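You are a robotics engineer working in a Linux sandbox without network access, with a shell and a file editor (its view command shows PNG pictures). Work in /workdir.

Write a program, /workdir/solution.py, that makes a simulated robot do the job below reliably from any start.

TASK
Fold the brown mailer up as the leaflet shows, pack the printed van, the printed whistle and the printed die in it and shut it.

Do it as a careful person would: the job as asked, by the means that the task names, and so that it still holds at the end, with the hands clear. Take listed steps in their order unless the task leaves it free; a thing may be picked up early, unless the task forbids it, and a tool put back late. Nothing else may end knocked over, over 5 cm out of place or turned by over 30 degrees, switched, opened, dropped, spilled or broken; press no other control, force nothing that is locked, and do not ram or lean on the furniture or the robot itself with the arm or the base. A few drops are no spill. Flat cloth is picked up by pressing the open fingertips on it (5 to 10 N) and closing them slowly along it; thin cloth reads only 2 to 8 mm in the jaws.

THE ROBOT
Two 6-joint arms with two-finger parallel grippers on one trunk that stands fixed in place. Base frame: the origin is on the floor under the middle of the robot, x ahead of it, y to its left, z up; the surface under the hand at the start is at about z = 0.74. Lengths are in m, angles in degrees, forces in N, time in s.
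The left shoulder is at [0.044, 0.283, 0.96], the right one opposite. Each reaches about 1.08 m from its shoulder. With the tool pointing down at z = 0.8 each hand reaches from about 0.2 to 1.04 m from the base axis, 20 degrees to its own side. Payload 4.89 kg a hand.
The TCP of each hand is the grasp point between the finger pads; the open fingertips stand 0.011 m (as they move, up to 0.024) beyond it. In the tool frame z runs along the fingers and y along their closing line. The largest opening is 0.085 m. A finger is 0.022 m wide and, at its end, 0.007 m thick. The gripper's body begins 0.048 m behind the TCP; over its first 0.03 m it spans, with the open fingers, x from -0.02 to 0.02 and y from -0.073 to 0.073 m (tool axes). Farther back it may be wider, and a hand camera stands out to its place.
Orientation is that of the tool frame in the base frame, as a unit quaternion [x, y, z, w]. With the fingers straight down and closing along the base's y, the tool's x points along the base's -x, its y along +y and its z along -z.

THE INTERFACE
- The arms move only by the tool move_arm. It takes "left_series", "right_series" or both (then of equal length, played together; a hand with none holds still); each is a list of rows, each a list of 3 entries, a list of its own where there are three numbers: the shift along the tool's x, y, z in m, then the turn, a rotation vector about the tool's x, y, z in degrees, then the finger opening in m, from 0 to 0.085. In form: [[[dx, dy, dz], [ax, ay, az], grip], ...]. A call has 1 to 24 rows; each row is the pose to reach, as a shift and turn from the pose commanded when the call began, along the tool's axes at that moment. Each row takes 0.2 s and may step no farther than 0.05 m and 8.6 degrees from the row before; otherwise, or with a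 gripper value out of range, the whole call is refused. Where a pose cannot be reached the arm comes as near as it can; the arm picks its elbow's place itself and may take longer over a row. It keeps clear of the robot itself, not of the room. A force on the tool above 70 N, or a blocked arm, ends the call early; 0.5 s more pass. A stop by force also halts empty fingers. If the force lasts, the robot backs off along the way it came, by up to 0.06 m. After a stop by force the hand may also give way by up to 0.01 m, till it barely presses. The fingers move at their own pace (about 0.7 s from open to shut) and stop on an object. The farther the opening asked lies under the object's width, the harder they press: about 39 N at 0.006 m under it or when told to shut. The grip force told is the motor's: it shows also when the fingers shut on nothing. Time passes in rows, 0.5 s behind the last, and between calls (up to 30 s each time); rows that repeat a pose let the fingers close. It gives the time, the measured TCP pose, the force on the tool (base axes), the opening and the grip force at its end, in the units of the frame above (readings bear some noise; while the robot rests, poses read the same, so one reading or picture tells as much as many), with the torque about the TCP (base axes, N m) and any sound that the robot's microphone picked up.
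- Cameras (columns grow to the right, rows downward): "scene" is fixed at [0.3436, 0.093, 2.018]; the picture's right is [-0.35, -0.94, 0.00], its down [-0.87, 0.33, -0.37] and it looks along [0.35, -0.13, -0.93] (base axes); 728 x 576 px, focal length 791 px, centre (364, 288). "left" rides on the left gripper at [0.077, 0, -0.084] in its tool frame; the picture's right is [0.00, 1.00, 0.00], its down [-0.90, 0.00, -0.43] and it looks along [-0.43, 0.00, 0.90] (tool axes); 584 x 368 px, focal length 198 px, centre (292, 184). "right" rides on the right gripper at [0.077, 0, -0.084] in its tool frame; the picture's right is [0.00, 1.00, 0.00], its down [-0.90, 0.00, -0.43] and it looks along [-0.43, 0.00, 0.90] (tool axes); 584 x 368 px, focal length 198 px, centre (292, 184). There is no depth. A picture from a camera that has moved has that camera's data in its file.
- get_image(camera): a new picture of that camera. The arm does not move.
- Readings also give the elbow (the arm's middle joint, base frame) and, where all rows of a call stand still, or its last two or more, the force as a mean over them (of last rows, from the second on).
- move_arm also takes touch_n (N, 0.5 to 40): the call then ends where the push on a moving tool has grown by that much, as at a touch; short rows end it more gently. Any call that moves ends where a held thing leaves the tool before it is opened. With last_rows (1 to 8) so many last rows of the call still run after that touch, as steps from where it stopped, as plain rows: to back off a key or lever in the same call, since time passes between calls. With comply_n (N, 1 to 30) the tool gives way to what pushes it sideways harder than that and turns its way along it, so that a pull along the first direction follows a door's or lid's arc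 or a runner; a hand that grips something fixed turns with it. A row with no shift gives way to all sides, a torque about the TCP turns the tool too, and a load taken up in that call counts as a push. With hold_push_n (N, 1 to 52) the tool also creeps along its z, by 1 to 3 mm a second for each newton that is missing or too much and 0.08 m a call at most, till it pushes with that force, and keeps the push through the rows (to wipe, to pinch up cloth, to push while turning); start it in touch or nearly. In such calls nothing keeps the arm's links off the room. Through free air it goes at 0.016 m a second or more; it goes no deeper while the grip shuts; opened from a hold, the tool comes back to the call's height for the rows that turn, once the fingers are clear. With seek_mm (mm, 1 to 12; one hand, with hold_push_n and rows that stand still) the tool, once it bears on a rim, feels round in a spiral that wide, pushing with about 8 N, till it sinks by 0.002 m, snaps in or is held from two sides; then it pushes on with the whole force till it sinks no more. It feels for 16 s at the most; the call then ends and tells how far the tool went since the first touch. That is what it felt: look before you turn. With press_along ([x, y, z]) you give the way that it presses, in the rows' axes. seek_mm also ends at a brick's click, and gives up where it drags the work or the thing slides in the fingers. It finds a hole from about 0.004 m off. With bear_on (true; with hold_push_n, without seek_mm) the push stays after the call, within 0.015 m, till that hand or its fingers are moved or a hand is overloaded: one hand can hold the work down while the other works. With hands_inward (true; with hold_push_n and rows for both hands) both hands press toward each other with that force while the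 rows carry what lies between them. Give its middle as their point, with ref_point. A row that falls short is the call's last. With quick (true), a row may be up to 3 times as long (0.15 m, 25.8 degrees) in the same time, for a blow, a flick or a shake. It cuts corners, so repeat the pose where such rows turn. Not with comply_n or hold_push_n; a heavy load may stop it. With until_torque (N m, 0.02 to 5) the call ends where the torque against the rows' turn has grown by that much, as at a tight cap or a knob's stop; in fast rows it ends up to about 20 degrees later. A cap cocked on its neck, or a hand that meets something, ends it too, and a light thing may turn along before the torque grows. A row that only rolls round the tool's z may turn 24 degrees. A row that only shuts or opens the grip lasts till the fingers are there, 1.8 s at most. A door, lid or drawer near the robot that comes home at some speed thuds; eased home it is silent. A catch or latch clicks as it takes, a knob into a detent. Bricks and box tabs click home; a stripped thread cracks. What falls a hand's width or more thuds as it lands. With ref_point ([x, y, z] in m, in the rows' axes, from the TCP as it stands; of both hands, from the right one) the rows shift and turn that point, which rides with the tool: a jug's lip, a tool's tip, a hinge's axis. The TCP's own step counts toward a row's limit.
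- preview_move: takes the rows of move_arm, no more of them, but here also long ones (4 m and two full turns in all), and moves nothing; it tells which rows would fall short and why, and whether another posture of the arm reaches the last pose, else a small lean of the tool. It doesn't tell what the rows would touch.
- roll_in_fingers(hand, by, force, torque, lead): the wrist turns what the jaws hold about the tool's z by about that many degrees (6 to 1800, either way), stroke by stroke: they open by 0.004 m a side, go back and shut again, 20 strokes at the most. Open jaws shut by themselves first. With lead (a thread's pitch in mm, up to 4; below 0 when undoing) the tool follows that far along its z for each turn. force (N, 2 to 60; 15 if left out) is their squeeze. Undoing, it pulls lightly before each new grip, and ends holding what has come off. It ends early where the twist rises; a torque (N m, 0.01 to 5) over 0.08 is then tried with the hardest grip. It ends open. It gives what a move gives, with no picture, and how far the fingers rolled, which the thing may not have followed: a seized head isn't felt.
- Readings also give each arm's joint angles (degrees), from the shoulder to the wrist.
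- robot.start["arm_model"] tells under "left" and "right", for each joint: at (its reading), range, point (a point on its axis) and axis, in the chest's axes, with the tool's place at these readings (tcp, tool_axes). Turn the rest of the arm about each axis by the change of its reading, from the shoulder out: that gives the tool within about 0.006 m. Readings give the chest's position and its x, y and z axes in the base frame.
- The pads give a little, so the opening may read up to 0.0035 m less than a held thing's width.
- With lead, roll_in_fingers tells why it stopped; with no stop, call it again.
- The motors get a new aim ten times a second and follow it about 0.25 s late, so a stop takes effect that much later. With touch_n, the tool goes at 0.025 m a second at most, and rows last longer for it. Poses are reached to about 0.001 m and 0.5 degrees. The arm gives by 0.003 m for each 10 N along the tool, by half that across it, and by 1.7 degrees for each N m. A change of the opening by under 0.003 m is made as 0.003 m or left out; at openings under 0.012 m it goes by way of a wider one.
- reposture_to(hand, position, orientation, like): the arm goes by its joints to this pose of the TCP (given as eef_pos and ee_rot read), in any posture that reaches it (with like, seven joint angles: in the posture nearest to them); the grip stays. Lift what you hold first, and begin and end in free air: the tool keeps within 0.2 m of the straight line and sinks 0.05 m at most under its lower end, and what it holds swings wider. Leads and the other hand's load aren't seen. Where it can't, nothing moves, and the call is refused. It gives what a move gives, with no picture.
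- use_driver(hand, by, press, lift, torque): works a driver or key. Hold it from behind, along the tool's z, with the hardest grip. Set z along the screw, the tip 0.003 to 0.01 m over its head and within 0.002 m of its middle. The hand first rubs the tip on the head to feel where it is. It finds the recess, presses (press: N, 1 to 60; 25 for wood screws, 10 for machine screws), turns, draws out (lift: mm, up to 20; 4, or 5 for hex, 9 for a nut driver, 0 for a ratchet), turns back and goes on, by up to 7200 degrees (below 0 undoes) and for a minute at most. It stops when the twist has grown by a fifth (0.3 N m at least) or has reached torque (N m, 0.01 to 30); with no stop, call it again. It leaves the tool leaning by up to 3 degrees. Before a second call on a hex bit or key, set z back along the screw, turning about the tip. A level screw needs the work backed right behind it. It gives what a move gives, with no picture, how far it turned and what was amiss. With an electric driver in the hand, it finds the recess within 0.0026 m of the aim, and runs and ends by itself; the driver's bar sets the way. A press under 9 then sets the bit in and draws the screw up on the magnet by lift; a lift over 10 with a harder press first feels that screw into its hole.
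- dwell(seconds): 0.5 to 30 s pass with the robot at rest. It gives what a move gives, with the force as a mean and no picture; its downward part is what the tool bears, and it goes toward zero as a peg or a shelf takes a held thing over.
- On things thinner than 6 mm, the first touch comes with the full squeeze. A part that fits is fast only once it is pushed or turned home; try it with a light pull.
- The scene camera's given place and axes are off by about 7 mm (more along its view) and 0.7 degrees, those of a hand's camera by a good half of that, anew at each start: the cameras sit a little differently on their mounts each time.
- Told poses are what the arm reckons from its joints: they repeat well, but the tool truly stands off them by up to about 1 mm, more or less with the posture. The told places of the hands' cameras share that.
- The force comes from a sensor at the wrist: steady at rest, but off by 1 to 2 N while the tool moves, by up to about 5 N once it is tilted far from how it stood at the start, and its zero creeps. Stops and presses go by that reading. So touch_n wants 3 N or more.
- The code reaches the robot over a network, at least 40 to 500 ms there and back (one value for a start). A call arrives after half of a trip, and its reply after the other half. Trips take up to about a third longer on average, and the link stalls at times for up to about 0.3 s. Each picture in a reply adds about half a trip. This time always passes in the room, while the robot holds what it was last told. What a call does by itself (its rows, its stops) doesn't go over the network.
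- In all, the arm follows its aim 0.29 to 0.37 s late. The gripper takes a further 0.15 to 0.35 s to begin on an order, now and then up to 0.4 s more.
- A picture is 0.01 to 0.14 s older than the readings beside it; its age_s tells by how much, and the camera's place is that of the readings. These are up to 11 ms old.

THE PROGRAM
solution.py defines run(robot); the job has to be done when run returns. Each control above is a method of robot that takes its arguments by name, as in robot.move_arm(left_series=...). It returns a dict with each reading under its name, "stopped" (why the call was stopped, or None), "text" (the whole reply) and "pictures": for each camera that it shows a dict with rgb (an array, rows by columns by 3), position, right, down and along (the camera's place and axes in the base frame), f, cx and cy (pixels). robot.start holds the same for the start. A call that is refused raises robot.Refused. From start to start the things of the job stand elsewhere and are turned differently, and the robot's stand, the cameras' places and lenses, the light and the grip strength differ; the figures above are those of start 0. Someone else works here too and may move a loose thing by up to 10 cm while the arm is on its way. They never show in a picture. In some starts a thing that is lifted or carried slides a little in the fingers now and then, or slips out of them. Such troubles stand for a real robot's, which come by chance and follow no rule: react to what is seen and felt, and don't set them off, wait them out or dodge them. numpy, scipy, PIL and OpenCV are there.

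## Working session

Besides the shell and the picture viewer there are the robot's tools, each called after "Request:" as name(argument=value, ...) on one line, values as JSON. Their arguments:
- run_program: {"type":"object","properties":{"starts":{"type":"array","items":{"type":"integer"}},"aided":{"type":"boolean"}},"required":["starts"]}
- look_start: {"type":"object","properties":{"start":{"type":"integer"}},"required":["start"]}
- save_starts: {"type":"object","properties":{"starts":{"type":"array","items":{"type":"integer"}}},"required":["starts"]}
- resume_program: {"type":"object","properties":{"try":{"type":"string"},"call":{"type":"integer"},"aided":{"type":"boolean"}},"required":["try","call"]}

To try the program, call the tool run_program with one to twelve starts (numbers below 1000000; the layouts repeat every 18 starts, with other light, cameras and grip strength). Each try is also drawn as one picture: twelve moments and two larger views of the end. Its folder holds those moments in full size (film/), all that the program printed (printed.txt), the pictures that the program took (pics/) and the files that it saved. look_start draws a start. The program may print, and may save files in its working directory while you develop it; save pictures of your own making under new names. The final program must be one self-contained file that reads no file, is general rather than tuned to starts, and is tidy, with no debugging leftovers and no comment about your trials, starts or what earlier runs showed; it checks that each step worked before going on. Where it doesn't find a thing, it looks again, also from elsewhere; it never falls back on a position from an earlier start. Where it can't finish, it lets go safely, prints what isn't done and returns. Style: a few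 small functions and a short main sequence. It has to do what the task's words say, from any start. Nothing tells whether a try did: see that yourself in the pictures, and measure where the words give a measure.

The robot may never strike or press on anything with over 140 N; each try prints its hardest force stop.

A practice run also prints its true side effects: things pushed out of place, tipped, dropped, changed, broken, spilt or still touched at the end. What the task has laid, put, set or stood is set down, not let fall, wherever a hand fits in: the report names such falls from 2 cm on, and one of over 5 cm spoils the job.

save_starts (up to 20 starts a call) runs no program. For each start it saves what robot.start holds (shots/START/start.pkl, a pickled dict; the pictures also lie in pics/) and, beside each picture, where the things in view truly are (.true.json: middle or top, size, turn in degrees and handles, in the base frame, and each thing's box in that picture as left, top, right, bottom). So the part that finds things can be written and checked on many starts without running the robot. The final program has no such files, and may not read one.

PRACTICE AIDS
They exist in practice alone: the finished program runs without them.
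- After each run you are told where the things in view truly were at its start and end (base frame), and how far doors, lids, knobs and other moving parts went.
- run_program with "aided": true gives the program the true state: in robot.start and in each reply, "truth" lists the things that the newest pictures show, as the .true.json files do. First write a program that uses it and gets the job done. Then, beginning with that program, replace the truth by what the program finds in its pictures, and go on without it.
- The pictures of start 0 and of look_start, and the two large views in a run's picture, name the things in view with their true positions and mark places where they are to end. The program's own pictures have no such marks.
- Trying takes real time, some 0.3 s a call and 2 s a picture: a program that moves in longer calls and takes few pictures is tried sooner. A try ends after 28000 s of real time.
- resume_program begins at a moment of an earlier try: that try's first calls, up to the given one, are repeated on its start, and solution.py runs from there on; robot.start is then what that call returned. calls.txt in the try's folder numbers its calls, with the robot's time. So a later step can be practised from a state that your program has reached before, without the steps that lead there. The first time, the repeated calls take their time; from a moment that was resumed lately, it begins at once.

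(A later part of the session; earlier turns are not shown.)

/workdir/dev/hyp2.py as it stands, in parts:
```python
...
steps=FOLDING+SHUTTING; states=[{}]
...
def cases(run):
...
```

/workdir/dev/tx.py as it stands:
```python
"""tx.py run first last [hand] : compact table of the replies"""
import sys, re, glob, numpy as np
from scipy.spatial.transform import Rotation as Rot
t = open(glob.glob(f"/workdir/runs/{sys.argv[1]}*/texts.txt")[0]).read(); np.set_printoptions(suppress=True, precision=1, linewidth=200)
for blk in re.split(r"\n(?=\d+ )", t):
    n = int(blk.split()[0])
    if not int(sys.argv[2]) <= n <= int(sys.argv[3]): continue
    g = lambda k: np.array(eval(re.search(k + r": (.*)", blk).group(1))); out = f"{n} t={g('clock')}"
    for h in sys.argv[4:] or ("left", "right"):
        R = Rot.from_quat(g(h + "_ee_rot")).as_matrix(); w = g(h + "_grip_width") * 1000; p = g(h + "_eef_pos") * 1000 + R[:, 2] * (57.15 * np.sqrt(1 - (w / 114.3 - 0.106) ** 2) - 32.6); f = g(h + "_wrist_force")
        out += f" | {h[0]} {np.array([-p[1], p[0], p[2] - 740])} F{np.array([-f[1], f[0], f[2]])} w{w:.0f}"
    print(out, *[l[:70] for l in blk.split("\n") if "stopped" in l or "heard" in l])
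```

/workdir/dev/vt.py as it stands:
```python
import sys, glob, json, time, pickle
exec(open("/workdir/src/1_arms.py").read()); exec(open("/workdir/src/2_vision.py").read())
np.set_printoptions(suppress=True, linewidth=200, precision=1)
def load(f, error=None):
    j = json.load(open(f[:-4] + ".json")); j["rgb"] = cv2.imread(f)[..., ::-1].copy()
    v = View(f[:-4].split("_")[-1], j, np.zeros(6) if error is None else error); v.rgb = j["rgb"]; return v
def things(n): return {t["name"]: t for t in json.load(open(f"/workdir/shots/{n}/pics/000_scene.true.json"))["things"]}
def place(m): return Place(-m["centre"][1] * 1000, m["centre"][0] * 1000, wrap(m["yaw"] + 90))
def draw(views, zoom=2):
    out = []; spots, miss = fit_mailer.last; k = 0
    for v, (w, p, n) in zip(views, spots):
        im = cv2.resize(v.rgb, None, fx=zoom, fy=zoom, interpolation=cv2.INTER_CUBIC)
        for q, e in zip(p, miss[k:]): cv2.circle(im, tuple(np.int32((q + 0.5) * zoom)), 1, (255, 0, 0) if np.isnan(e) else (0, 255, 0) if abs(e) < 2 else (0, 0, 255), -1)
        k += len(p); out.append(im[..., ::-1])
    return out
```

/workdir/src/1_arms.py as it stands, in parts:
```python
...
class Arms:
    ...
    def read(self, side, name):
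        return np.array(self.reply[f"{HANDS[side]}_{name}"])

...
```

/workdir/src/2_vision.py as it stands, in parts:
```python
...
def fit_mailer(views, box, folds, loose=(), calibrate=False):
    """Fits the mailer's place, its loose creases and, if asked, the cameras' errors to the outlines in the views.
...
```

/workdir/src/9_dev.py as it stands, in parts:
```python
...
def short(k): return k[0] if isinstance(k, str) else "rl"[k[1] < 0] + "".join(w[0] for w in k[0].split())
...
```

Request:
run_program(starts=[110,113,117,109], aided=true)

```text
start 110: the program ran to its end; ended at 887 s after 459 calls; force stops 1, the hardest at 70 N; side effects: none; picture: runs/058_start110/film.png
truly, at the start (base frame, m): brown mailer middle [0.763, 0.078, 0.741], turned -107.0 degrees; printed van middle [0.825, -0.125, 0.75], turned -96.0 degrees; brown mailer inside top [0.767, 0.077, 0.743], turned -107.0 degrees; printed whistle middle [0.935, -0.259, 0.748], turned -44.0 degrees; printed die middle [1.004, 0.273, 0.75], turned 161.0 degrees; brown mailer left front ear middle [0.718, 0.2, 0.741], turned to -0.0 degrees (shut 90.0, open 0.0); brown mailer front wall middle [0.687, 0.102, 0.741], turned to 0.0 degrees (shut 90.0, open 0.0); brown mailer left outer wall middle [0.797, 0.186, 0.741], turned to -0.0 degrees (shut 90.0, open 0.0); brown mailer left wall top middle [0.807, 0.217, 0.741], turned to -0.0 degrees (shut 90.0, open 0.0); brown mailer left inner wall middle [0.816, 0.247, 0.741], turned to -0.0 degrees (shut 90.0, open 0.0); nozzle middle [0.775, 0.385, 0.761], turned -90.0 degrees; brown mailer right front ear middle [0.657, 0.004, 0.741], turned to -0.0 degrees (shut 90.0, open 0.0); brown mailer right inner wall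 middle [0.711, -0.09, 0.741], turned to -0.0 degrees (shut 90.0, open 0.0); nozzle holder middle [0.771, 0.385, 0.749], turned -90.0 degrees; brown mailer right wall top middle [0.72, -0.06, 0.741], turned to -0.0 degrees (shut 90.0, open 0.0); brown mailer left back ear middle [0.869, 0.152, 0.741], turned to 0.0 degrees (shut 90.0, open 0.0)
truly, at the end (base frame, m): brown mailer left front ear middle [0.594, 0.088, 0.769], turned to -67.1 degrees (shut 90.0, open 0.0); brown mailer left wall top middle [0.66, 0.058, 0.799], turned to 93.7 degrees (shut 90.0, open 0.0); brown mailer right wall top middle [0.611, -0.095, 0.799], turned to 93.0 degrees (shut 90.0, open 0.0); brown mailer left outer wall middle [0.661, 0.061, 0.771], turned to 89.5 degrees (shut 90.0, open 0.0); brown mailer right outer wall middle [0.61, -0.098, 0.771], turned to 89.5 degrees (shut 90.0, open 0.0); brown mailer left lid wing middle [0.659, 0.049, 0.777], turned to 92.0 degrees (shut 90.0, open 0.0); brown mailer right lid wing middle [0.615, -0.087, 0.777], turned to 92.2 degrees (shut 90.0, open 0.0); brown mailer left inner wall middle [0.659, 0.054, 0.771], turned to 85.6 degrees (shut 90.0, open 0.0); brown mailer right inner wall middle [0.612, -0.091, 0.771], turned to 86.3 degrees (shut 90.0, open 0.0); brown mailer lid middle [0.637, -0.019, 0.798], turned to 91.4 degrees (shut 90.0, open 0.0); brown mailer tuck flap middle [0.589, -0.004, 0.772], turned to 88.0 degrees (shut 90.0, open 0.0); brown mailer front wall middle [0.586, -0.002, 0.77], turned to 88.9 degrees (shut 90.0, open 0.0); brown mailer back wall middle [0.684, -0.035, 0.771], turned to 89.9 degrees (shut 90.0, open 0.0); nozzle middle [0.775, 0.385, 0.761], turned -90.0 degrees; nozzle holder middle [0.771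, 0.385, 0.749], turned -90.0 degrees; silicone sock middle [0.715, 0.52, 0.757], turned 0.0 degrees
truly, parts that move: brown mailer left front ear turns from 90 (shut) to 0 (open) degrees: -0 at the start, -72.3 to 0.1 on the way, -67.1 at the end; brown mailer front wall turns from 90 (shut) to 0 (open) degrees: 0 at the start, 0 to 159.6 on the way, 88.9 at the end; brown mailer left outer wall turns from 90 (shut) to 0 (open) degrees: -0 at the start, -0.1 to 90 on the way, 89.5 at the end; brown mailer left wall top turns from 90 (shut) to 0 (open) degrees: -0 at the start, -0 to 95.1 on the way, 93.7 at the end; brown mailer left inner wall turns from 90 (shut) to 0 (open) degrees: -0 at the start, -0.1 to 110 on the way, 85.6 at the end; brown mailer right front ear turns from 90 (shut) to 0 (open) degrees: -0 at the start, -72.3 to 167.1 on the way, 89.4 at the end; brown mailer right inner wall turns from 90 (shut) to 0 (open) degrees: -0 at the start, -0 to 109.9 on the way, 86.3 at the end; brown mailer right wall top turns from 90 (shut) to 0 (open) degrees: -0 at the start, -0 to 95.1 on the way, 93 at the end
Trouble in folding the left ears: stopped in row 20 (left hand): the force on the tool passed its limit at 70 N (the readings are from after the stop); the commanded pose is now the measured one

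start 113: the program ran to its end; ended at 1103 s after 527 calls; force stops 0; side effects: none; picture: runs/058_start113/film.png
truly, at the start (base frame, m): brown mailer middle [0.797, 0.061, 0.741], turned 177.0 degrees; printed van middle [0.8, -0.288, 0.75], turned 127.0 degrees; brown mailer inside top [0.797, 0.057, 0.743], turned 177.0 degrees; printed whistle middle [0.882, -0.233, 0.748], turned -109.0 degrees; printed die middle [0.967, 0.199, 0.75], turned -90.0 degrees; brown mailer right inner wall middle [0.621, 0.069, 0.741], turned to -0.0 degrees (shut 90.0, open 0.0); brown mailer right front ear middle [0.698, 0.144, 0.741], turned to -0.0 degrees (shut 90.0, open 0.0); brown mailer right wall top middle [0.652, 0.067, 0.741], turned to -0.0 degrees (shut 90.0, open 0.0); brown mailer right outer wall middle [0.685, 0.066, 0.741], turned to -0.0 degrees (shut 90.0, open 0.0); brown mailer tuck flap middle [0.787, -0.173, 0.741], turned to -0.0 degrees (shut 90.0, open 0.0); brown mailer right back ear middle [0.691, -0.014, 0.741], turned to 0.0 degrees (shut 90.0, open 0.0); brown mailer front wall middle [0.8, 0.141, 0.741], turned to 0.0 degrees (shut 90.0, open 0.0); nozzle holder middle [0.771, 0.385, 0.749], turned -90.0 degrees; brown mailer right lid wing middle [0.697, -0.095, 0.741], turned to 0.0 degrees (shut 90.0, open 0.0); brown mailer lid middle [0.79, -0.098, 0.741], turned to -0.0 degrees (shut 90.0, open 0.0); brown mailer left lid wing middle [0.883, -0.103, 0.741], turned to 0.0 degrees (shut 90.0, open 0.0)
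truly, at the end (base frame, m): brown mailer left wall top middle [0.658, 0.048, 0.799], turned to 94.1 degrees (shut 90.0, open 0.0); brown mailer right wall top middle [0.614, -0.106, 0.799], turned to 92.6 degrees (shut 90.0, open 0.0); brown mailer left outer wall middle [0.659, 0.051, 0.771], turned to 89.5 degrees (shut 90.0, open 0.0); brown mailer right outer wall middle [0.613, -0.109, 0.771], turned to 89.5 degrees (shut 90.0, open 0.0); brown mailer left lid wing middle [0.657, 0.038, 0.777], turned to 93.6 degrees (shut 90.0, open 0.0); brown mailer left inner wall middle [0.657, 0.044, 0.771], turned to 85.2 degrees (shut 90.0, open 0.0); brown mailer right lid wing middle [0.618, -0.098, 0.777], turned to 93.1 degrees (shut 90.0, open 0.0); brown mailer right inner wall middle [0.615, -0.103, 0.771], turned to 86.7 degrees (shut 90.0, open 0.0); brown mailer lid middle [0.637, -0.029, 0.798], turned to 91.4 degrees (shut 90.0, open 0.0); brown mailer front wall middle [0.586, -0.015, 0.77], turned to 89.7 degrees (shut 90.0, open 0.0); brown mailer tuck flap middle [0.589, -0.016, 0.771], turned to 88.2 degrees (shut 90.0, open 0.0); brown mailer back wall middle [0.685, -0.043, 0.771], turned to 90.5 degrees (shut 90.0, open 0.0); nozzle middle [0.775, 0.385, 0.761], turned -90.0 degrees; nozzle holder middle [0.771, 0.385, 0.749], turned -90.0 degrees
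truly, parts that move: brown mailer right inner wall turns from 90 (shut) to 0 (open) degrees: -0 at the start, -0 to 106.7 on the way, 86.7 at the end; brown mailer right front ear turns from 90 (shut) to 0 (open) degrees: -0 at the start, -73.6 to 166.7 on the way, 89.4 at the end; brown mailer right wall top turns from 90 (shut) to 0 (open) degrees: -0 at the start, -0 to 97.4 on the way, 92.6 at the end; brown mailer right outer wall turns from 90 (shut) to 0 (open) degrees: -0 at the start, -0.1 to 90.3 on the way, 89.5 at the end; brown mailer tuck flap turns from 90 (shut) to 0 (open) degrees: -0 at the start, -0.8 to 118.6 on the way, 88.2 at the end; brown mailer right back ear turns from 90 (shut) to 0 (open) degrees: 0 at the start, -78.8 to 168.2 on the way, 89.4 at the end; brown mailer front wall turns from 90 (shut) to 0 (open) degrees: 0 at the start, -0.3 to 159.9 on the way, 89.7 at the end; brown mailer right lid wing turns from 90 (shut) to 0 (open) degrees: 0 at the start, 0 to 172 on the way, 93.1 at the end

start 117: the program ran to its end; ended at 1056 s after 512 calls; force stops 0; side effects: none; picture: runs/058_start117/film.png
truly, at the start (base frame, m): brown mailer middle [0.843, -0.021, 0.741], turned 132.0 degrees; printed van middle [0.861, -0.292, 0.75], turned -71.0 degrees; brown mailer inside top [0.84, -0.024, 0.743], turned 132.0 degrees; printed whistle middle [1.014, -0.343, 0.748], turned -83.0 degrees; printed die middle [0.835, 0.183, 0.75], turned 54.0 degrees; brown mailer right inner wall middle [0.725, 0.109, 0.741], turned to -0.0 degrees (shut 90.0, open 0.0); brown mailer tuck flap middle [0.669, -0.179, 0.741], turned to -0.0 degrees (shut 90.0, open 0.0); brown mailer right wall top middle [0.746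, 0.086, 0.741], turned to -0.0 degrees (shut 90.0, open 0.0); nozzle middle [0.775, 0.385, 0.761], turned -90.0 degrees; brown mailer right outer wall middle [0.768, 0.062, 0.741], turned to -0.0 degrees (shut 90.0, open 0.0); nozzle holder middle [0.771, 0.385, 0.749], turned -90.0 degrees; brown mailer right back ear middle [0.716, 0.002, 0.741], turned to 0.0 degrees (shut 90.0, open 0.0); brown mailer right lid wing middle [0.662, -0.06, 0.741], turned to 0.0 degrees (shut 90.0, open 0.0); brown mailer lid middle [0.725, -0.128, 0.741], turned to -0.0 degrees (shut 90.0, open 0.0); brown mailer right front ear middle [0.833, 0.108, 0.741], turned to -0.0 degrees (shut 90.0, open 0.0); brown mailer left lid wing middle [0.787, -0.197, 0.741], turned to 0.0 degrees (shut 90.0, open 0.0)
truly, at the end (base frame, m): brown mailer left wall top middle [0.659, 0.055, 0.799], turned to 94.0 degrees (shut 90.0, open 0.0); brown mailer right wall top middle [0.615, -0.099, 0.799], turned to 92.1 degrees (shut 90.0, open 0.0); brown mailer left outer wall middle [0.66, 0.058, 0.771], turned to 89.5 degrees (shut 90.0, open 0.0); brown mailer right outer wall middle [0.614, -0.102, 0.771], turned to 89.5 degrees (shut 90.0, open 0.0); brown mailer left lid wing middle [0.658, 0.046, 0.777], turned to 93.2 degrees (shut 90.0, open 0.0); brown mailer right lid wing middle [0.619, -0.091, 0.777], turned to 93.3 degrees (shut 90.0, open 0.0); brown mailer left inner wall middle [0.658, 0.051, 0.771], turned to 85.2 degrees (shut 90.0, open 0.0); brown mailer right inner wall middle [0.616, -0.096, 0.771], turned to 87.2 degrees (shut 90.0, open 0.0); brown mailer lid middle [0.638, -0.022, 0.798], turned to 91.5 degrees (shut 90.0, open 0.0); brown mailer front wall middle [0.588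, -0.008, 0.77], turned to 89.7 degrees (shut 90.0, open 0.0); brown mailer tuck flap middle [0.591, -0.009, 0.771], turned to 88.0 degrees (shut 90.0, open 0.0); brown mailer back wall middle [0.686, -0.036, 0.771], turned to 90.4 degrees (shut 90.0, open 0.0); nozzle middle [0.775, 0.385, 0.761], turned -90.0 degrees; nozzle holder middle [0.771, 0.385, 0.749], turned -90.0 degrees; silicone sock middle [0.715, 0.52, 0.757], turned 0.0 degrees
truly, parts that move: brown mailer right inner wall turns from 90 (shut) to 0 (open) degrees: -0 at the start, -0 to 112.7 on the way, 87.2 at the end; brown mailer tuck flap turns from 90 (shut) to 0 (open) degrees: -0 at the start, -0.9 to 118.9 on the way, 88 at the end; brown mailer right wall top turns from 90 (shut) to 0 (open) degrees: -0 at the start, -0 to 95.7 on the way, 92.1 at the end; brown mailer right outer wall turns from 90 (shut) to 0 (open) degrees: -0 at the start, -0.1 to 90.6 on the way, 89.5 at the end; brown mailer right back ear turns from 90 (shut) to 0 (open) degrees: 0 at the start, -78.9 to 168.7 on the way, 89.4 at the end; brown mailer right lid wing turns from 90 (shut) to 0 (open) degrees: 0 at the start, 0 to 172 on the way, 93.3 at the end; brown mailer lid turns from 90 (shut) to 0 (open) degrees: -0 at the start, -33.1 to 121 on the way, 91.5 at the end; brown mailer right front ear turns from 90 (shut) to 0 (open) degrees: -0 at the start, -73.4 to 168.4 on the way, 89.4 at the end

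start 109: the program ran to its end; ended at 945 s after 480 calls; force stops 0; side effects: none; picture: runs/058_start109/film.png
truly, at the start (base frame, m): brown mailer middle [0.724, -0.071, 0.741], turned -61.0 degrees; printed van middle [0.921, -0.172, 0.75], turned -138.0 degrees; brown mailer inside top [0.728, -0.069, 0.743], turned -61.0 degrees; printed whistle middle [1.001, -0.233, 0.748], turned -6.0 degrees; printed die middle [0.977, -0.072, 0.75], turned -63.0 degrees; brown mailer right front ear middle [0.705, -0.199, 0.741], turned to -0.0 degrees (shut 90.0, open 0.0); brown mailer right inner wall middle [0.81, -0.225, 0.741], turned to -0.0 degrees (shut 90.0, open 0.0); brown mailer right wall top middle [0.794, -0.198, 0.741], turned to -0.0 degrees (shut 90.0, open 0.0); brown mailer right outer wall middle [0.779, -0.169, 0.741], turned to -0.0 degrees (shut 90.0, open 0.0); nozzle middle [0.775, 0.335, 0.761], turned -90.0 degrees; brown mailer left inner wall middle [0.639, 0.083, 0.741], turned to -0.0 degrees (shut 90.0, open 0.0); brown mailer front wall middle [0.654, -0.11, 0.741], turned to 0.0 degrees (shut 90.0, open 0.0); brown mailer left wall top middle [0.654, 0.056, 0.741], turned to -0.0 degrees (shut 90.0, open 0.0); nozzle holder middle [0.771, 0.335, 0.749], turned -90.0 degrees; brown mailer left back ear middle [0.744, 0.057, 0.741], turned to 0.0 degrees (shut 90.0, open 0.0); brown mailer left outer wall middle [0.67, 0.028, 0.741], turned to -0.0 degrees (shut 90.0, open 0.0)
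truly, at the end (base frame, m): brown mailer middle [0.636, -0.021, 0.741], turned -107.0 degrees; brown mailer left wall top middle [0.66, 0.055, 0.799], turned to 93.8 degrees (shut 90.0, open 0.0); brown mailer right wall top middle [0.613, -0.098, 0.799], turned to 92.5 degrees (shut 90.0, open 0.0); brown mailer left outer wall middle [0.661, 0.058, 0.771], turned to 89.5 degrees (shut 90.0, open 0.0); brown mailer right outer wall middle [0.612, -0.101, 0.771], turned to 89.5 degrees (shut 90.0, open 0.0); brown mailer left lid wing middle [0.659, 0.046, 0.777], turned to 92.0 degrees (shut 90.0, open 0.0); brown mailer left inner wall middle [0.659, 0.052, 0.771], turned to 85.5 degrees (shut 90.0, open 0.0); brown mailer right lid wing middle [0.617, -0.09, 0.777], turned to 92.8 degrees (shut 90.0, open 0.0); brown mailer right inner wall middle [0.614, -0.095, 0.771], turned to 86.8 degrees (shut 90.0, open 0.0); brown mailer lid middle [0.638, -0.022, 0.798], turned to 91.5 degrees (shut 90.0, open 0.0); brown mailer front wall middle [0.587, -0.006, 0.77], turned to 89.8 degrees (shut 90.0, open 0.0); brown mailer tuck flap middle [0.59, -0.007, 0.771], turned to 88.0 degrees (shut 90.0, open 0.0); nozzle middle [0.775, 0.335, 0.761], turned -90.0 degrees; nozzle holder middle [0.771, 0.335, 0.749], turned -90.0 degrees; brown mailer back wall middle [0.685, -0.036, 0.771], turned to 90.4 degrees (shut 90.0, open 0.0); silicone sock middle [0.715, 0.47, 0.757], turned 0.0 degrees
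truly, parts that move: brown mailer right front ear turns from 90 (shut) to 0 (open) degrees: -0 at the start, -73.4 to 166.1 on the way, 89.4 at the end; brown mailer right inner wall turns from 90 (shut) to 0 (open) degrees: -0 at the start, -0 to 106.9 on the way, 86.8 at the end; brown mailer right wall top turns from 90 (shut) to 0 (open) degrees: -0 at the start, -0 to 95.4 on the way, 92.5 at the end; brown mailer right outer wall turns from 90 (shut) to 0 (open) degrees: -0 at the start, -0 to 90.5 on the way, 89.5 at the end; brown mailer left inner wall turns from 90 (shut) to 0 (open) degrees: -0 at the start, -0.1 to 106.8 on the way, 85.5 at the end; brown mailer front wall turns from 90 (shut) to 0 (open) degrees: 0 at the start, 0 to 159.8 on the way, 89.8 at the end; brown mailer left wall top turns from 90 (shut) to 0 (open) degrees: -0 at the start, -0 to 95 on the way, 93.8 at the end; brown mailer left back ear turns from 90 (shut) to 0 (open) degrees: 0 at the start, -78.9 to 164.2 on the way, 89.4 at the end
```

```bash
cd /workdir; python dev/sum.py 58 | cut -c1-260; sed -n '/== folding the left ears/,/== raising the right wall/p' runs/058_start110/log.txt | cut -c1-200;  sed -n '/== folding the tuck/,$p' runs/058_start109/log.txt | cut -c1-200
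```

```text
058_start109 DONE slides 4 parks 1 grips 4 rolls 4 clicks 2 again ['shutting the lid'] min fit 0.87
      bw=90 fw=90 lbe=89? lfe=89? liw=86 llw=92 low=90 lwt=94 l=92 rbe=89? rfe=89? riw=87 rlw=93 row=90 rwt=92 tf=88 | 21 636 -17 tilt 0 
058_start110 DONE slides 3 parks 1 grips 4 rolls 4 clicks 2 again ['shutting the lid'] min fit 0.82
     TROUBLE 151 stopped in row 20 (left hand): the force on the tool passed its limit at 70 N (the readings are from after the stop); the commanded pose is now the measured one
      bw=90 fw=89 lbe=89? lfe=-67 liw=86 llw=92 low=90 lwt=94 l=91 rbe=89? rfe=89? riw=86 rlw=92 row=90 rwt=93 tf=88 | 19 635 -18 tilt 0 Trouble in folding the left ears: stopped in row 20 (left hand): the force on the tool passed its limit at 70 N (the readin
058_start113 DONE slides 5 parks 2 grips 6 rolls 4 clicks 2 again ['shutting the lid'] min fit 0.87
      bw=90 fw=90 lbe=89? lfe=89? liw=85 llw=94 low=90 lwt=94 l=91 rbe=89? rfe=89? riw=87 rlw=93 row=90 rwt=93 tf=88 | 29 636 -16 tilt 0 
058_start117 DONE slides 5 parks 2 grips 5 rolls 4 clicks 2 again ['shutting the lid'] min fit 0.86
      bw=90 fw=90 lbe=89? lfe=89? liw=85 llw=93 low=90 lwt=94 l=92 rbe=89? rfe=89? riw=87 rlw=93 row=90 rwt=92 tf=88 | 22 637 -16 tilt 0 
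== folding the left ears
[142] hold r [ 40. 645.   4.  14.  -0.] e=[0.  0.1 6.8] F=[ 0. -4. 17.] w=0.0 
[146] top l [-27. 688.  15. -13. -27.] e=[ 0.1 -0.9  0.3] F=[-0.  1. -2.] w=0.0 
      bw=70 fw=73 lbe=164 lfe=-35 l=-3 rbe=90 rfe=92 tf=-1? | 21 650 0 tilt 0
TROUBLE 151 stopped in row 20 (left hand): the force on the tool passed its limit at 70 N (the readings are from after the stop); the commanded pose is now the measured one
   fits [0.87, 0.87, 0.8, 0.83, 0.81, 0.81, 0.87]
[157] t=309.4 SEEN [ 22.6 653.5] -0.8 m=1.00 b=71 l=-5 t=1 rbe=93 lbe=93 f=77 rfe=93 lfe=88
     true bw=70? fw=73? lbe=164? lfe=-34 l=-3? rbe=90 rfe=92 tf=-1? | 23 653 -1 tilt 0
== squaring the walls
[161] hold l [ 12. 647.   4. -14.   0.] e=[0.1 0.  7.8] F=[-2. -4. 17.] w=0.0 
   fits [0.88, 0.88, 0.85, 0.85, 0.85, 0.85, 0.88]
[169] t=339.3 SEEN [ 22.8 653. ] -0.8 m=1.00 b=81 l=-9 t=-0 rbe=94 lbe=93 f=87 rfe=88 lfe=88
     true bw=70? fw=73? lbe=164? lfe=-34 l=-3? rbe=90 rfe=91 tf=-1? | 23 652 -1 tilt 0
== raising the right wall
== folding the tuck flap
[426] hold l [-64. 666.  60. -12.  -0.] e=[-0.1  0.2  9.3] F=[-0. -5. 18.] w=0.0 
[428] pinched r [ 20. 713. 172.  -0.   0.] e=[-0.4 -0.5  0.7] F=[ 0. -1.  0.] w=2.7 
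[428] holding l [-64. 667.  60. -12.  -0.] e=[-0.   0.8  8.9] F=[ 0. -4. 18.] w=0.0 
[429] bent r [ 20. 760. 142.   1. -84.] e=[-0.5 -0.6  1.1] F=[-3. -3.  4.] w=2.7 
      bw=88 fw=90 lbe=89? lfe=89? liw=86 llw=92 low=90 lwt=94 l=-33 rbe=89? rfe=89? riw=86 rlw=93 row=90 rwt=94 tf=119 | 22 662 1 tilt 0
[430] holding l [-64. 668.  60. -12.  -1.] e=[0.2 1.5 9.1] F=[ 1. -1. 17.] w=0.0 
   fits [0.92, 0.85, 0.89, 0.81, 0.85, 0.78, 0.92]
[437] t=851.7 SEEN [ 21.8 663.9] 0.7 m=1.00 b=92 l=-9 t=61 rbe=87 lbe=82 f=88 rfe=86 lfe=82 ro=98 ri=101 rt=85 lo=90 li=97 lt=90 rw=98 lw=96
     true bw=88? fw=90 lbe=89? lfe=89? liw=86 llw=92 low=90 lwt=94 l=-7 rbe=89? rfe=89? riw=86 rlw=93 row=90 rwt=94 tf=60 | 21 662 1 tilt 0
== shutting the lid
[442] hold l [-65. 668.  60. -12.  -0.] e=[0.2 0.5 9.1] F=[ 0. -4. 19.] w=0.0 
   resumed after stopped in row 6 (right hand): the held thing left the tool;
[447] 53 r [ 22. 646.  98.   1. -25.] e=[-0.5 -0.2  0.2] F=[ 0. -1.  2.] w=28.1 
      bw=91 fw=90 lbe=89? lfe=89? liw=86 llw=92 low=90 lwt=94 l=63 rbe=89? rfe=89? riw=87 rlw=93 row=90 rwt=93 tf=62 | 20 634 -18 tilt 0
[448] holding l [-65. 669.  58. -12.  -0.] e=[-0.2  1.4  7.9] F=[ 1. -1. 18.] w=0.0 
[449] 72 r [ 22. 636.  75.   1. -34.] e=[-0.1 -0.1  0.4] F=[-1. -1.  2.] w=28.4 
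      bw=91 fw=90 lbe=89? lfe=89? liw=86 llw=92 low=90 lwt=94 l=84 rbe=89? rfe=89? riw=87 rlw=93 row=90 rwt=93 tf=60 | 20 634 -18 tilt 0
[453] home r [ 22. 628.  63.   0.  -0.] e=[-0.4  0.5  5. ] F=[ 2. -3. 13.] w=0.0 
      bw=91 fw=91 lbe=89? lfe=89? liw=86 llw=92 low=90 lwt=94 l=86 rbe=89? rfe=89? riw=87 rlw=93 row=90 rwt=93 tf=46 | 20 634 -18 tilt 0
[454] holding l [-65. 669.  58. -12.  -0.] e=[-0.2  1.4  7.9] F=[ 1. -0. 18.] w=0.0 
   fits [0.32, 0.82, 0.28, 0.9, 0.19, 0.67, 0.83]
[460] t=899.2 SEEN [ 21.6 635.1] -18.4 m=1.00 b=92 l=32 t=46 rbe=88 lbe=81 f=88 rfe=69 lfe=81 ro=91 ri=100 rt=97 lo=90 li=89 lt=85 rw=100 lw=97
     true bw=91 fw=91 lbe=89? lfe=89? liw=86 llw=92 low=90 lwt=94 l=33 rbe=89? rfe=89? riw=87 rlw=93 row=90 rwt=93 tf=48 | 20 634 -18 tilt 0
== shutting the lid
[464] hold l [-58. 667.  60. -12.   4.] e=[0.2 0.2 8.4] F=[-1. -5. 19.] w=0.0 
[467] 53 r [ 16. 617.  98.  -8. -24.] e=[ 0.2 -0.9  0.5] F=[ 0. -6.  3.] w=29.6 
      bw=88 fw=91 lbe=89? lfe=89? liw=86 llw=92 low=90 lwt=94 l=59 rbe=89? rfe=89? riw=87 rlw=93 row=90? rwt=93 tf=114 | 21 636 -17 tilt 0
[468] holding l [-58. 669.  60. -12.   4.] e=[0.5 1.7 8.3] F=[ 0. -0. 18.] w=0.0 
[469] 72 r [ 13. 608.  75. -11. -33.] e=[ 0.  -0.   0.5] F=[-1. -4.  1.] w=29.6 
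      bw=88 fw=91 lbe=89? lfe=89? liw=86 llw=92 low=90 lwt=94 l=74 rbe=89? rfe=89? riw=87 rlw=93 row=90? rwt=93 tf=107 | 22 637 -17 tilt 0
[473] home r [ 10. 602.  58.  -0.  -0.] e=[-0.1  0.9 -0.1] F=[-0. -1.  2.] w=0.0 
      bw=90 fw=90 lbe=89? lfe=89? liw=86 llw=92 low=90 lwt=94 l=92 rbe=89? rfe=89? riw=87 rlw=93 row=90? rwt=92 tf=88 | 22 637 -17 tilt 0
[474] holding l [-58. 669.  60. -12.   4.] e=[0.6 1.9 8.3] F=[ 0. -0. 17.] w=0.0 
   fits [0.98, 0.93, 0.86, 0.8, 0.75, 0.62, 0.98]
[480] t=944.3 SEEN [ 22.3 637.8] -17.0 m=1.00 b=91 l=84 t=89 rbe=86 lbe=81 f=90 rfe=85 lfe=81 ro=93 ri=94 rt=92 lo=90 li=90 lt=85 rw=92 lw=89
     true bw=90 fw=90 lbe=89? lfe=89? liw=86 llw=92 low=90 lwt=94 l=92 rbe=89? rfe=89? riw=87 rlw=93 row=90 rwt=92 tf=88 | 21 636 -17 tilt 0
DONE
```

```bash
cd /workdir; python dev/tx.py 058_start110 140 153; grep -A22 "^151 " runs/058_start110/texts.txt | cut -c1-220 | head -30; ls runs/058_start110/film; sed -n '/== raising the front/,/== folding the left ears/p' runs/058_start110/log.txt | cut -c1-200
```

```text
140 t=268.8 | l [-171.7  563.4  169.3] F[-0.3  0.5 -0.6] w0 | r [ 39.6 645.    4.1] F[-0.1 -3.6 14.3] w0
141 t=270.1 | l [-171.7  563.4  169.3] F[-0.6  0.3 -0.4] w0 | r [ 39.6 645.    4.1] F[ 0.2 -3.7 14.5] w0
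142 t=271.4 | l [-171.7  563.3  169.3] F[-0.3  0.3 -0.7] w0 | r [ 39.6 645.1   4.1] F[ 0.2 -4.5 16.8] w0
143 t=272.7 | l [-170.2  614.7  120.6] F[ 0.1  1.3 -0.4] w0 | r [ 39.5 645.1   4. ] F[ 0.1 -4.9 17.6] w0
144 t=277.4 | l [-66.5 744.6  15.1] F[-0.3  1.4  0.6] w0 | r [ 39.7 645.1   4.1] F[-0.  -4.4 17.6] w0
145 t=282.9 | l [-59.2 668.7  15.2] F[-0.9  1.  -0.6] w0 | r [ 39.7 645.2   4.1] F[ 0.5 -3.8 16.4] w0
146 t=286.7 | l [-26.9 687.8  15.3] F[-0.3  0.7 -1.7] w0 | r [ 39.7 645.3   4.1] F[ 0.6 -3.5 16.8] w0
148 t=292.3 | l [-102.9  677.5   32.4] F[-0.2  1.4 -0.2] w0 | r [ 39.6 645.4   4.1] F[ 0.4 -3.1 16.5] w0
149 t=293.2 | l [-119.8  673.    49.7] F[-0.1  1.3  0.5] w0 | r [ 39.6 645.5   4.1] F[ 0.5 -2.6 16.2] w0
150 t=297.9 | l [-91.8 554.9  31.8] F[-0.1  1.3 -0.7] w0 | r [ 40.2 645.8   4.8] F[ 0.1 -0.7  4. ] w0 stopped in row 20 (left hand): the force on the tool passed its limit 
151 t=299.3 | l [-92.  554.5  32.1] F[-0.   1.1 -0.7] w0 | r [ 40.2 646.1   4.2] F[ 1.9 -2.1 18.7] w0
152 t=302.8 | l [-92.  554.8  31.8] F[-0.2  1.3 -0.5] w0 | r [ 79.1 644.4 165.1] F[-1.2 -0.6  0.4] w10
153 t=306.3 | l [-117.1  509.8  160.2] F[ 0.2  0.9 -1.1] w10 | r [ 78.8 644.3 164.9] F[-1.3 -1.   0.5] w10
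151 clock: 299.3
left_eef_pos: [0.5465, 0.0964, 0.7946]
left_ee_rot: [0.011, 0.981, -0.09, 0.169]
left_wrist_force: [1.1, 0.0, -0.7]
left_ft_torque: [-0.02, 0.15, -0.06]
left_grip_width: 0.0
left_gripper_force: 31.1
left_joint angles: [18.7, 29.0, 0.0, 124.2, 175.1, 86.2, 18.2]
left_elbow: [0.2531, 0.3469, 1.332]
right_eef_pos: [0.6459, -0.046, 0.7677]
right_ee_rot: [-0.486, 0.866, 0.102, 0.063]
right_wrist_force: [-2.1, -1.9, 18.7]
right_ft_torque: [-0.28, 0.16, 0.03]
right_grip_width: 0.0
right_gripper_force: 28.9
right_joint angles: [16.8, 41.4, 0.0, 95.1, 141.0, 77.0, -41.3]
right_elbow: [0.3269, -0.3318, 1.2791]
right joints allow a turn about the tool's z of: [210.0, -130.0]
chest position: [-0.0005, 0.0002, 0.9598]
chest axes: [[1.0, 0.0, 0.0004], [0.0, 1.0, 0.0], [-0.0004, 0.0, 1.0]]
stops so far: 1, the hardest at 70 N
152 clock: 302.8
left_eef_pos: [0.5468, 0.0964, 0.7943]
00_0s.png
01_68s.png
02_154s.png
03_257s.png
04_412s.png
05_491s.png
06_585s.png
07_713s.png
08_783s.png
09_825s.png
10_868s.png
11_887s.png
== raising the front wall
[104] hold l [ 21. 669.   4. -26.  -7.] e=[-0.  -0.   9.3] F=[-1. -3. 18.] w=0.0 
[106] top r [ 45. 639.  20.  19. -31.] e=[ 0.1 -1.4  7.9] F=[ 0. -8. 18.] w=0.0 
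      bw=86 fw=160 lbe=-40 lfe=-72 l=-2 rbe=-40 rfe=-72 tf=-1? | 21 650 -1 tilt 0
   fits [0.92, 0.92, 0.72, 0.71, 0.67, 0.67, 0.92]
[113] t=199.7 SEEN [ 20.4 650.1] -1.2 m=1.00 b=87 l=-4 t=0 rbe=-42 lbe=-40 f=87 rfe=-35 lfe=-37
     true bw=86? fw=160? lbe=-40 lfe=-35 l=-2? rbe=-40? rfe=-35 tf=-1? | 21 649 -1 tilt 0
== folding the right ears
[118] hold l [  0. 645.   4. -14.   1.] e=[-0.2  0.   6.6] F=[-1. -3. 15.] w=0.0 
[122] top r [ 69. 686.  15.  12. -28.] e=[ 0.2 -0.4  0.1] F=[ 1. -2.  0.] w=0.0 
      bw=80 fw=84 lbe=-40 lfe=-35 l=-2 rbe=168 rfe=-35 tf=-1? | 21 650 -1 tilt 0
[128] top r [ 68. 613.  16.  11.  11.] e=[-0.  -0.2  0.9] F=[-1.  1.  0.] w=0.0 
      bw=80 fw=73 lbe=-40 lfe=-35 l=-2 rbe=90 rfe=167 tf=-1? | 21 650 -1 tilt 0
   fits [0.91, 0.91, 0.86, 0.86, 0.83, 0.79, 0.91]
[136] t=256.6 SEEN [ 20.  650.6] -1.2 m=1.00 b=81 l=-4 t=-0 rbe=94 lbe=-42 f=77 rfe=91 lfe=-38
     true bw=80? fw=73? lbe=-40? lfe=-35 l=-2? rbe=90 rfe=92 tf=-1? | 21 650 -1 tilt 0
== folding the left ears
```

```bash
cd /workdir; python - <<'E'
import pickle,re,glob
s=pickle.load(open('shots/2/start.pkl','rb'))
m=s['arm_model']['left']; print(m if not isinstance(m,dict) else {k:(v if k!='joints' else [(j['at'],j['range'],j['point'],j['axis']) for j in v]) for k,v in m.items()})
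t=open('runs/058_start110/texts.txt').read()
for blk in re.split(r"\n(?=\d+ )", t):
    n=int(blk.split()[0])
    if 148<=n<=151 or 124<=n<=127: print(n,*[l for l in blk.split('\n') if 'joint angles' in l or 'stopped' in l or 'short' in l or 'back' in l or 'limit' in l])
import numpy as np
for d in sorted(glob.glob('runs/05[78]*')):
    t=open(d+'/texts.txt').read()
    for h in('left','right'):
        J=np.array([eval(x) for x in re.findall(h+r'_joint angles: (.*)',t)]); print(d[-12:],h,J.min(0),J.max(0))
E
cat dev/kin.py | head -40
```

```text
{'at': [9.14, 8.72, 0.0, 104.2, 112.9, 89.99, 9.14], 'range': [[-170.0, 170.0], [-95.0, 112.0], [0.0, 0.0], [2.0, 164.0], [-66.0, 273.0], [-170.0, 170.0], [-175.0, 175.0]], 'point': [[0.06, 0.42, 0.0], [0.0381, 0.2838, 0.0], [0.0381, 0.2838, 0.0], [0.1225, 0.4028, 0.4201], [0.479, 0.3455, 0.2674], [0.4588, 0.2201, 0.2674], [0.5575, 0.2042, 0.1673]], 'axis': [[0.0, 0.0, -1.0], [0.1589, 0.9873, 0.0], [0.0, 0.0, 0.0], [0.1589, 0.9873, 0.0], [-0.1589, -0.9873, 0.0], [0.9873, -0.1589, -0.0005], [0.0005, 0.0001, 1.0]], 'slides': [False, False, False, False, False, False, False], 'tcp': [0.5574, 0.2042, 0.0253], 'tool_axes': [[-1.0, 0.0001, 0.0005], [0.0001, 1.0, -0.0001], [-0.0005, -0.0001, -1.0]]}
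124 left_joint angles: [20.0, 43.6, 0.0, 90.6, 138.7, 76.7, -40.9] right_joint angles: [0.4, 36.9, 0.0, 104.2, 144.1, 59.0, -84.2]
125 left_joint angles: [20.0, 43.6, 0.0, 90.6, 138.7, 76.7, -40.9] right_joint angles: [-0.8, 34.3, 0.0, 103.7, 138.3, 60.0, -89.4]
126 left_joint angles: [20.0, 43.6, 0.0, 90.6, 138.7, 76.7, -40.9] right_joint angles: [17.6, 31.1, 0.0, 125.7, 179.0, 87.1, 19.2]
127 left_joint angles: [20.0, 43.6, 0.0, 90.6, 138.7, 76.7, -40.9] right_joint angles: [15.1, 39.7, 0.0, 92.0, 123.4, 76.5, 15.3]
148 left_joint angles: [4.3, 39.0, 0.0, 100.2, 143.4, 59.4, -82.5] right_joint angles: [16.8, 41.4, 0.0, 95.1, 141.0, 76.9, -41.3]
149 left_joint angles: [3.0, 36.5, 0.0, 99.8, 137.5, 60.0, -87.7] right_joint angles: [16.8, 41.4, 0.0, 95.1, 141.0, 76.9, -41.3]
150 left_joint angles: [18.8, 29.1, 0.0, 124.2, 175.1, 86.3, 18.2] right_joint angles: [16.8, 41.3, 0.0, 95.1, 140.8, 76.9, -41.4] stopped in row 20 (left hand): the force on the tool passed its limit at 70 N (the readings are from after the stop); the commanded pose is now the measured one
151 left_joint angles: [18.7, 29.0, 0.0, 124.2, 175.1, 86.2, 18.2] right_joint angles: [16.8, 41.4, 0.0, 95.1, 141.0, 77.0, -41.3]
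057_start110 left [  -6.9    5.6    0.    25.4  102.5   39.6 -138.4] [ 31.3  76.2   0.  124.2 223.7  98.1  26.6]
057_start110 right [ -11.3    2.1    0.    31.5   77.7   39.3 -153.7] [ 30.2  73.1   0.  132.7 236.3 121.9  49.8]
057_start113 left [  -5.2    0.8    0.    31.9   97.1   38.5 -139.2] [ 31.3  69.7   0.  123.5 224.   97.1  59.3]
057_start113 right [ -13.4    5.5    0.    31.5   79.1   38.9 -153.6] [ 29.6  72.8   0.  132.4 235.9  96.   63.8]
057_start115 left [  -6.5    8.2    0.    26.5   98.4   39.9 -137.5] [ 32.3  75.6   0.  127.7 223.9 100.2  65.2]
057_start115 right [ -10.2    6.1    0.    27.6   74.4   38.9 -156.1] [ 26.8  77.    0.  128.2 231.4 115.3  67.6]
057_start117 left [  -6.2    8.     0.    47.2  101.8   39.7 -138.5] [ 31.5  61.3   0.  123.7 224.2  98.   60.2]
057_start117 right [ -11.6    1.6    0.    25.5   78.3   38.8 -153.8] [ 30.4  75.8   0.  132.3 235.7 125.7  71. ]
058_start109 left [  -6.7    8.2    0.    62.4  106.6   39.1 -136.4] [ 32.2  56.4   0.  124.3 223.2 100.3  36.4]
058_start109 right [ -11.2    0.3    0.    25.3   68.    39.  -155.4] [ 35.6  77.4   0.  133.2 237.  118.1  33.2]
058_start110 left [  -6.7    6.3    0.    25.8  102.3   38.7 -138.8] [ 31.2  75.9   0.  127.7 224.3  97.8  26.7]
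058_start110 right [ -11.5    0.3    0.    28.7   70.3   38.9 -153.5] [ 36.2  73.    0.  132.6 235.9 120.8  47.3]
058_start113 left [  -6.1    8.2    0.    28.1   97.1   38.6 -138.4] [ 31.7  70.4   0.  123.8 223.8  98.3  59. ]
058_start113 right [ -11.7    0.     0.    29.    70.8   39.2 -153.9] [ 34.7  73.1   0.  132.9 237.3 116.2  63.6]
058_start117 left [  -6.4    8.1    0.    47.9  102.7   39.  -138.2] [ 31.6  61.    0.  124.1 224.2  98.2  54.2]
058_start117 right [ -11.5    0.8    0.    25.8   67.1   39.3 -153.8] [ 35.2  75.8   0.  133.1 237.1 119.4  86. ]
"""Offline arm model: FK, IK, capsules, and a dry-run robot."""
import numpy as np, pickle
from scipy.spatial.transform import Rotation as Rot
S0 = pickle.load(open("/workdir/shots/11/start.pkl", "rb"))
IDX = [0, 1, 3, 4, 5, 6]
class Arm:
    def __init__(s, m):
        s.q0 = np.radians(np.array(m["at"])[IDX]); s.rng = np.radians(np.array(m["range"])[IDX])
        s.pt = np.array(m["point"])[IDX] + [0, 0, 0.96]; s.ax = np.array(m["axis"])[IDX]; s.ax /= np.linalg.norm(s.ax, axis=1)[:, None]
        s.tcp = np.array(m["tcp"]) + [0, 0, 0.96]; s.R = Rot.from_matrix(np.array(m["tool_axes"]).T).as_matrix()
    def fk(s, q):
        R = np.eye(3); t = np.zeros(3); P = []; A = []
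        Rs = Rot.from_rotvec(s.ax * (q - s.q0)[:, None]).as_matrix()
        for i in range(6):
            P.append(R @ s.pt[i] + t); A.append(R @ s.ax[i])
            t = R @ (s.pt[i] - Rs[i] @ s.pt[i]) + t; R = R @ Rs[i]
        return R @ s.tcp + t, R @ s.R, np.array(P), np.array(A)
    def ik(s, q, p, R, it=25):
        q = q.copy()
        for _ in range(it):
            pp, RR, P, A = s.fk(q)
            e = np.r_[p - pp, Rot.from_matrix(R @ RR.T).as_rotvec()]
            if np.abs(e).max() < 2e-5: break
            J = np.vstack([np.cross(A, pp - P).T, A.T])
            dq = J.T @ np.linalg.solve(J @ J.T + 1e-5 * np.eye(6), e)
            q = np.clip(q + dq * min(1, 0.3 / np.abs(dq).max()), s.rng[:, 0], s.rng[:, 1])
        return q, np.linalg.norm(e[:3]), np.degrees(np.linalg.norm(e[3:]))
    def spheres(s, q, g):
        """(centre, radius, name) spheres approximating wrist and gripper"""
        p, R, P, A = s.fk(q); out = []
        def cap(a, b, r, nm):
            n = int(np.linalg.norm(np.array(b) - a) / (0.6 * r)) + 1
            for k in range(n + 1): out.append((np.array(a) + (np.array(b) - a) * k / n, r, nm))
        w1 = P[3]; w2 = P[4]; w3 = w2 + A[4] * ((P[5] - w2) @ A[4]); d = (w2 - w1) / np.linalg.norm(w2 - w1); e = (w3 - w2) / np.linalg.norm(w3 - w2)
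        cap(P[2], w1, 0.042, "fore"); cap(w1 - 0.02 * d, w2, 0.045, "w1"); cap(w2 - 0.02 * e, w3, 0.045, "w2")
        T = lambda x, y, z: p + R @ np.array([x, y, z]) / 1000
        cap(w3 - 0.02 * R[:, 2], T(0, 0, -150), 0.042, "w3"); cap(T(0, 0, -150), T(0, 0, -85), 0.0375, "palm")
        cap(T(77, 0, -100), T(77, 0, -112), 0.024, "cam"); cap(T(35, 0, -125), T(70, 0, -115), 0.01, "stalk")
        cap(T(-48, 0, -110), T(-48, 0, -130), 0.018, "block")
        u = g / 0.085; w = g * 500; tip = 11 + 13.2 * np.sqrt(max(0, 1 - u * u)) ** 1.3
```

```bash
cd /workdir; cat > dev/hyp3.py <<'E'
__name__='x'
exec(open('/workdir/dev/hyp2.py').read())
def sc(vs,box,f):
    b,seen,m=fit_mailer(vs,box,f,list(f)); return b,seen,m,len(fit_mailer.last[1])
for run in sys.argv[1:]:
    for n,k,box,vs in cases(run):
        b,seen,m0,n0=sc(vs,box,states[k]); row=[]
        alts=[('-'+short(c),{c:states[k-1].get(c,0)}) for c,a in steps[k-1][3].items() if abs(a-states[k-1].get(c,0))>40]
        if k<len(steps): alts+=[('+'+short(c),{c:a}) for c,a in steps[k][3].items() if abs(a-states[k].get(c,0))>40]
        for nm,ch in alts:
            _,s,m,n1=sc(vs,b,{**seen,**ch}); c=list(ch)[0]
            row.append(f"{nm}:{100*(m-m0):+.0f}/{(2*m-1)*n1-(2*m0-1)*n0:+.0f}/{s[c]:.0f}".ljust(17))
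        print(run[2:3],run[-3:],steps[k-1][0][-18:].ljust(18),n0,*row,flush=True)
E
sed -i '2i def short(k): return k[0] if isinstance(k, str) else "rl"[k[1] < 0] + "".join(w[0] for w in k[0].split())' dev/hyp3.py
(python dev/hyp3.py 058_start110 058_start109 > /tmp/h1.txt 2>&1 &) ; python dev/hyp3.py 058_start113 057_start115 > /tmp/h2.txt 2>&1; sleep 15; cat /tmp/h1.txt /tmp/h2.txt | sort -k3,6 -s
```

```text
8 110 ding the left ears 741 -lbe:-5/-70/-44   -lfe:+3/+55/-36  
8 109 ding the left ears 753 -lbe:-5/-71/-47   -lfe:-1/+4/-2    
8 113 ding the left ears 752 -lbe:-4/-87/-14   -lfe:-1/-14/-2   
7 115 ding the left ears 747 -lbe:-5/-69/-44   -lfe:-1/+3/-3    
8 110 ding the left wing 811 -lw:-8/-122/34    +t:-10/-157/59   
8 109 ding the left wing 787 -lw:-7/-96/16     +t:-6/-75/52     
8 113 ding the left wing 792 -lw:-6/-92/25     +t:-8/-115/51    
7 115 ding the left wing 809 -lw:-6/-91/41     +t:-5/-68/53     
8 110 ding the tuck flap 835 -t:-6/-93/16      +l:-19/-323/94   
8 109 ding the tuck flap 751 -t:+4/+100/14     +l:-7/-70/96     
8 113 ding the tuck flap 822 -t:-4/-63/13      +l:-13/-218/94   
7 115 ding the tuck flap 836 -t:-3/-43/20      +l:-11/-201/82   
8 110 he right wall over 789 -ro:-15/-243/11   -rt:-1/-31/1      -ri:-2/-79/20     +lo:-13/-206/43  
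8 109 he right wall over 716 -ro:-11/-133/9    -rt:+6/+105/35    -ri:+7/+143/20    +lo:-8/-100/37   
8 113 he right wall over 705 -ro:-12/-139/3    -rt:+1/+15/33     -ri:+0/+7/20      +lo:-17/-239/53  
7 115 he right wall over 793 -ro:-17/-279/7    -rt:-1/-38/-1     -ri:-0/-29/20     +lo:-14/-228/34  
8 110 ing the front wall 759 -f:-25/-392/11    +rbe:-5/-81/92    +rfe:-4/-68/90   
8 109 ing the front wall 773 -f:-25/-389/9     +rbe:-4/-67/88    +rfe:-2/-36/89   
8 113 ing the front wall 758 -f:-26/-389/9     +rbe:-3/-52/88    +rfe:-3/-49/89   
7 115 ing the front wall 799 -f:-24/-388/5     +rbe:-3/-42/88    +rfe:-1/-35/88   
8 110 ing the right ears 780 -rbe:-3/-52/-55   -rfe:-2/-25/-3    +lbe:-4/-74/89    +lfe:-2/-53/88   
8 109 ing the right ears 786 -rbe:-4/-79/-33   -rfe:-1/-3/-2     +lbe:-3/-56/87    +lfe:-2/-47/87   
8 113 ing the right ears 745 -rbe:-4/-41/-47   -rfe:-1/+3/-3     +lbe:-7/-92/88    +lfe:-2/-25/91   
7 115 ing the right ears 781 -rbe:-4/-68/-47   -rfe:+0/+8/-3     +lbe:-3/-61/83    +lfe:-2/-54/88   
7 115 ing the right ears 776 -rbe:-4/-72/-47   -rfe:-1/+4/-2     +lbe:-4/-65/83    +lfe:-3/-56/88   
8 110 ing the right wall 760 -ro:-9/-142/3     +ro:-9/-151/94    +rt:-7/-117/101   +ri:-6/-95/66    
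8 109 ing the right wall 737 -ro:+0/-10/43     +ro:-13/-211/98   +rt:-11/-161/98   +ri:-0/-5/29     
8 113 ing the right wall 745 -ro:-9/-140/-5    +ro:-8/-139/102   +rt:-7/-113/127   +ri:+0/+2/26     
7 115 ing the right wall 763 -ro:-7/-124/44    +ro:-12/-204/95   +rt:-11/-188/95   +ri:-2/-39/30    
8 110 ing the right wing 785 -rw:-5/-98/26     +lw:-4/-79/122   
8 109 ing the right wing 716 -rw:+2/+59/32     +lw:+2/+79/118   
8 113 ing the right wing 721 -rw:-5/-46/16     +lw:-8/-77/118   
7 115 ing the right wing 823 -rw:-5/-100/36    +lw:-4/-75/112   
8 113 shutting the lid   711 -l:-31/-408/-1   
8 110 shutting the lid   712 -l:-11/-133/0    
8 110 shutting the lid   748 -l:-25/-350/3    
8 109 shutting the lid   752 -l:-16/-197/0    
8 113 shutting the lid   778 -l:-23/-348/-9   
8 109 shutting the lid   781 -l:-21/-300/3    
7 115 shutting the lid   805 -l:-26/-416/20   
8 110 sing the back wall 684 -b:-29/-392/34    +f:-19/-231/88   
8 109 sing the back wall 693 -b:-29/-396/-7    +f:-22/-281/88   
8 113 sing the back wall 686 -b:-27/-375/0     +f:-19/-241/88   
7 115 sing the back wall 652 -b:+31/+414/1     +f:-17/-234/84   
7 115 sing the back wall 713 -b:-24/-337/14    +f:-18/-231/84   
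8 110 sing the left wall 797 -lo:-8/-125/9     +lo:-8/-143/100   +lt:-11/-184/95   +li:-3/-40/38    
8 109 sing the left wall 799 -lo:-1/-35/44     +lo:-7/-124/99    +lt:-9/-142/98    +li:-4/-79/28    
8 113 sing the left wall 706 -lo:+4/+76/43     +lo:-11/-171/95   +lt:-10/-125/93   +li:+2/+60/32    
7 115 sing the left wall 800 -lo:-6/-96/43     +lo:-4/-82/97     +lt:-8/-111/125   +li:-2/-14/30    
8 109 squaring the walls 731 +ro:+0/-3/-0     
8 110 squaring the walls 733 +ro:-15/-217/47  
8 113 squaring the walls 745 +ro:-16/-247/48  
7 115 squaring the walls 769 +ro:-18/-279/43  
8 110 the left wall over 766 -lo:-12/-177/14   -lt:+2/+51/49     -li:+3/+45/20     +rw:-4/-34/112   
8 109 the left wall over 753 -lo:-18/-260/13   -lt:+0/+16/45     -li:+0/+5/20      +rw:-9/-120/114  
8 113 the left wall over 778 -lo:-19/-314/4    -lt:-1/-32/33     -li:-0/-25/20     +rw:-4/-61/109   
7 115 the left wall over 828 -lo:-15/-241/16   -lt:-3/-38/2      -li:-0/-10/20     +rw:-5/-73/110   
```

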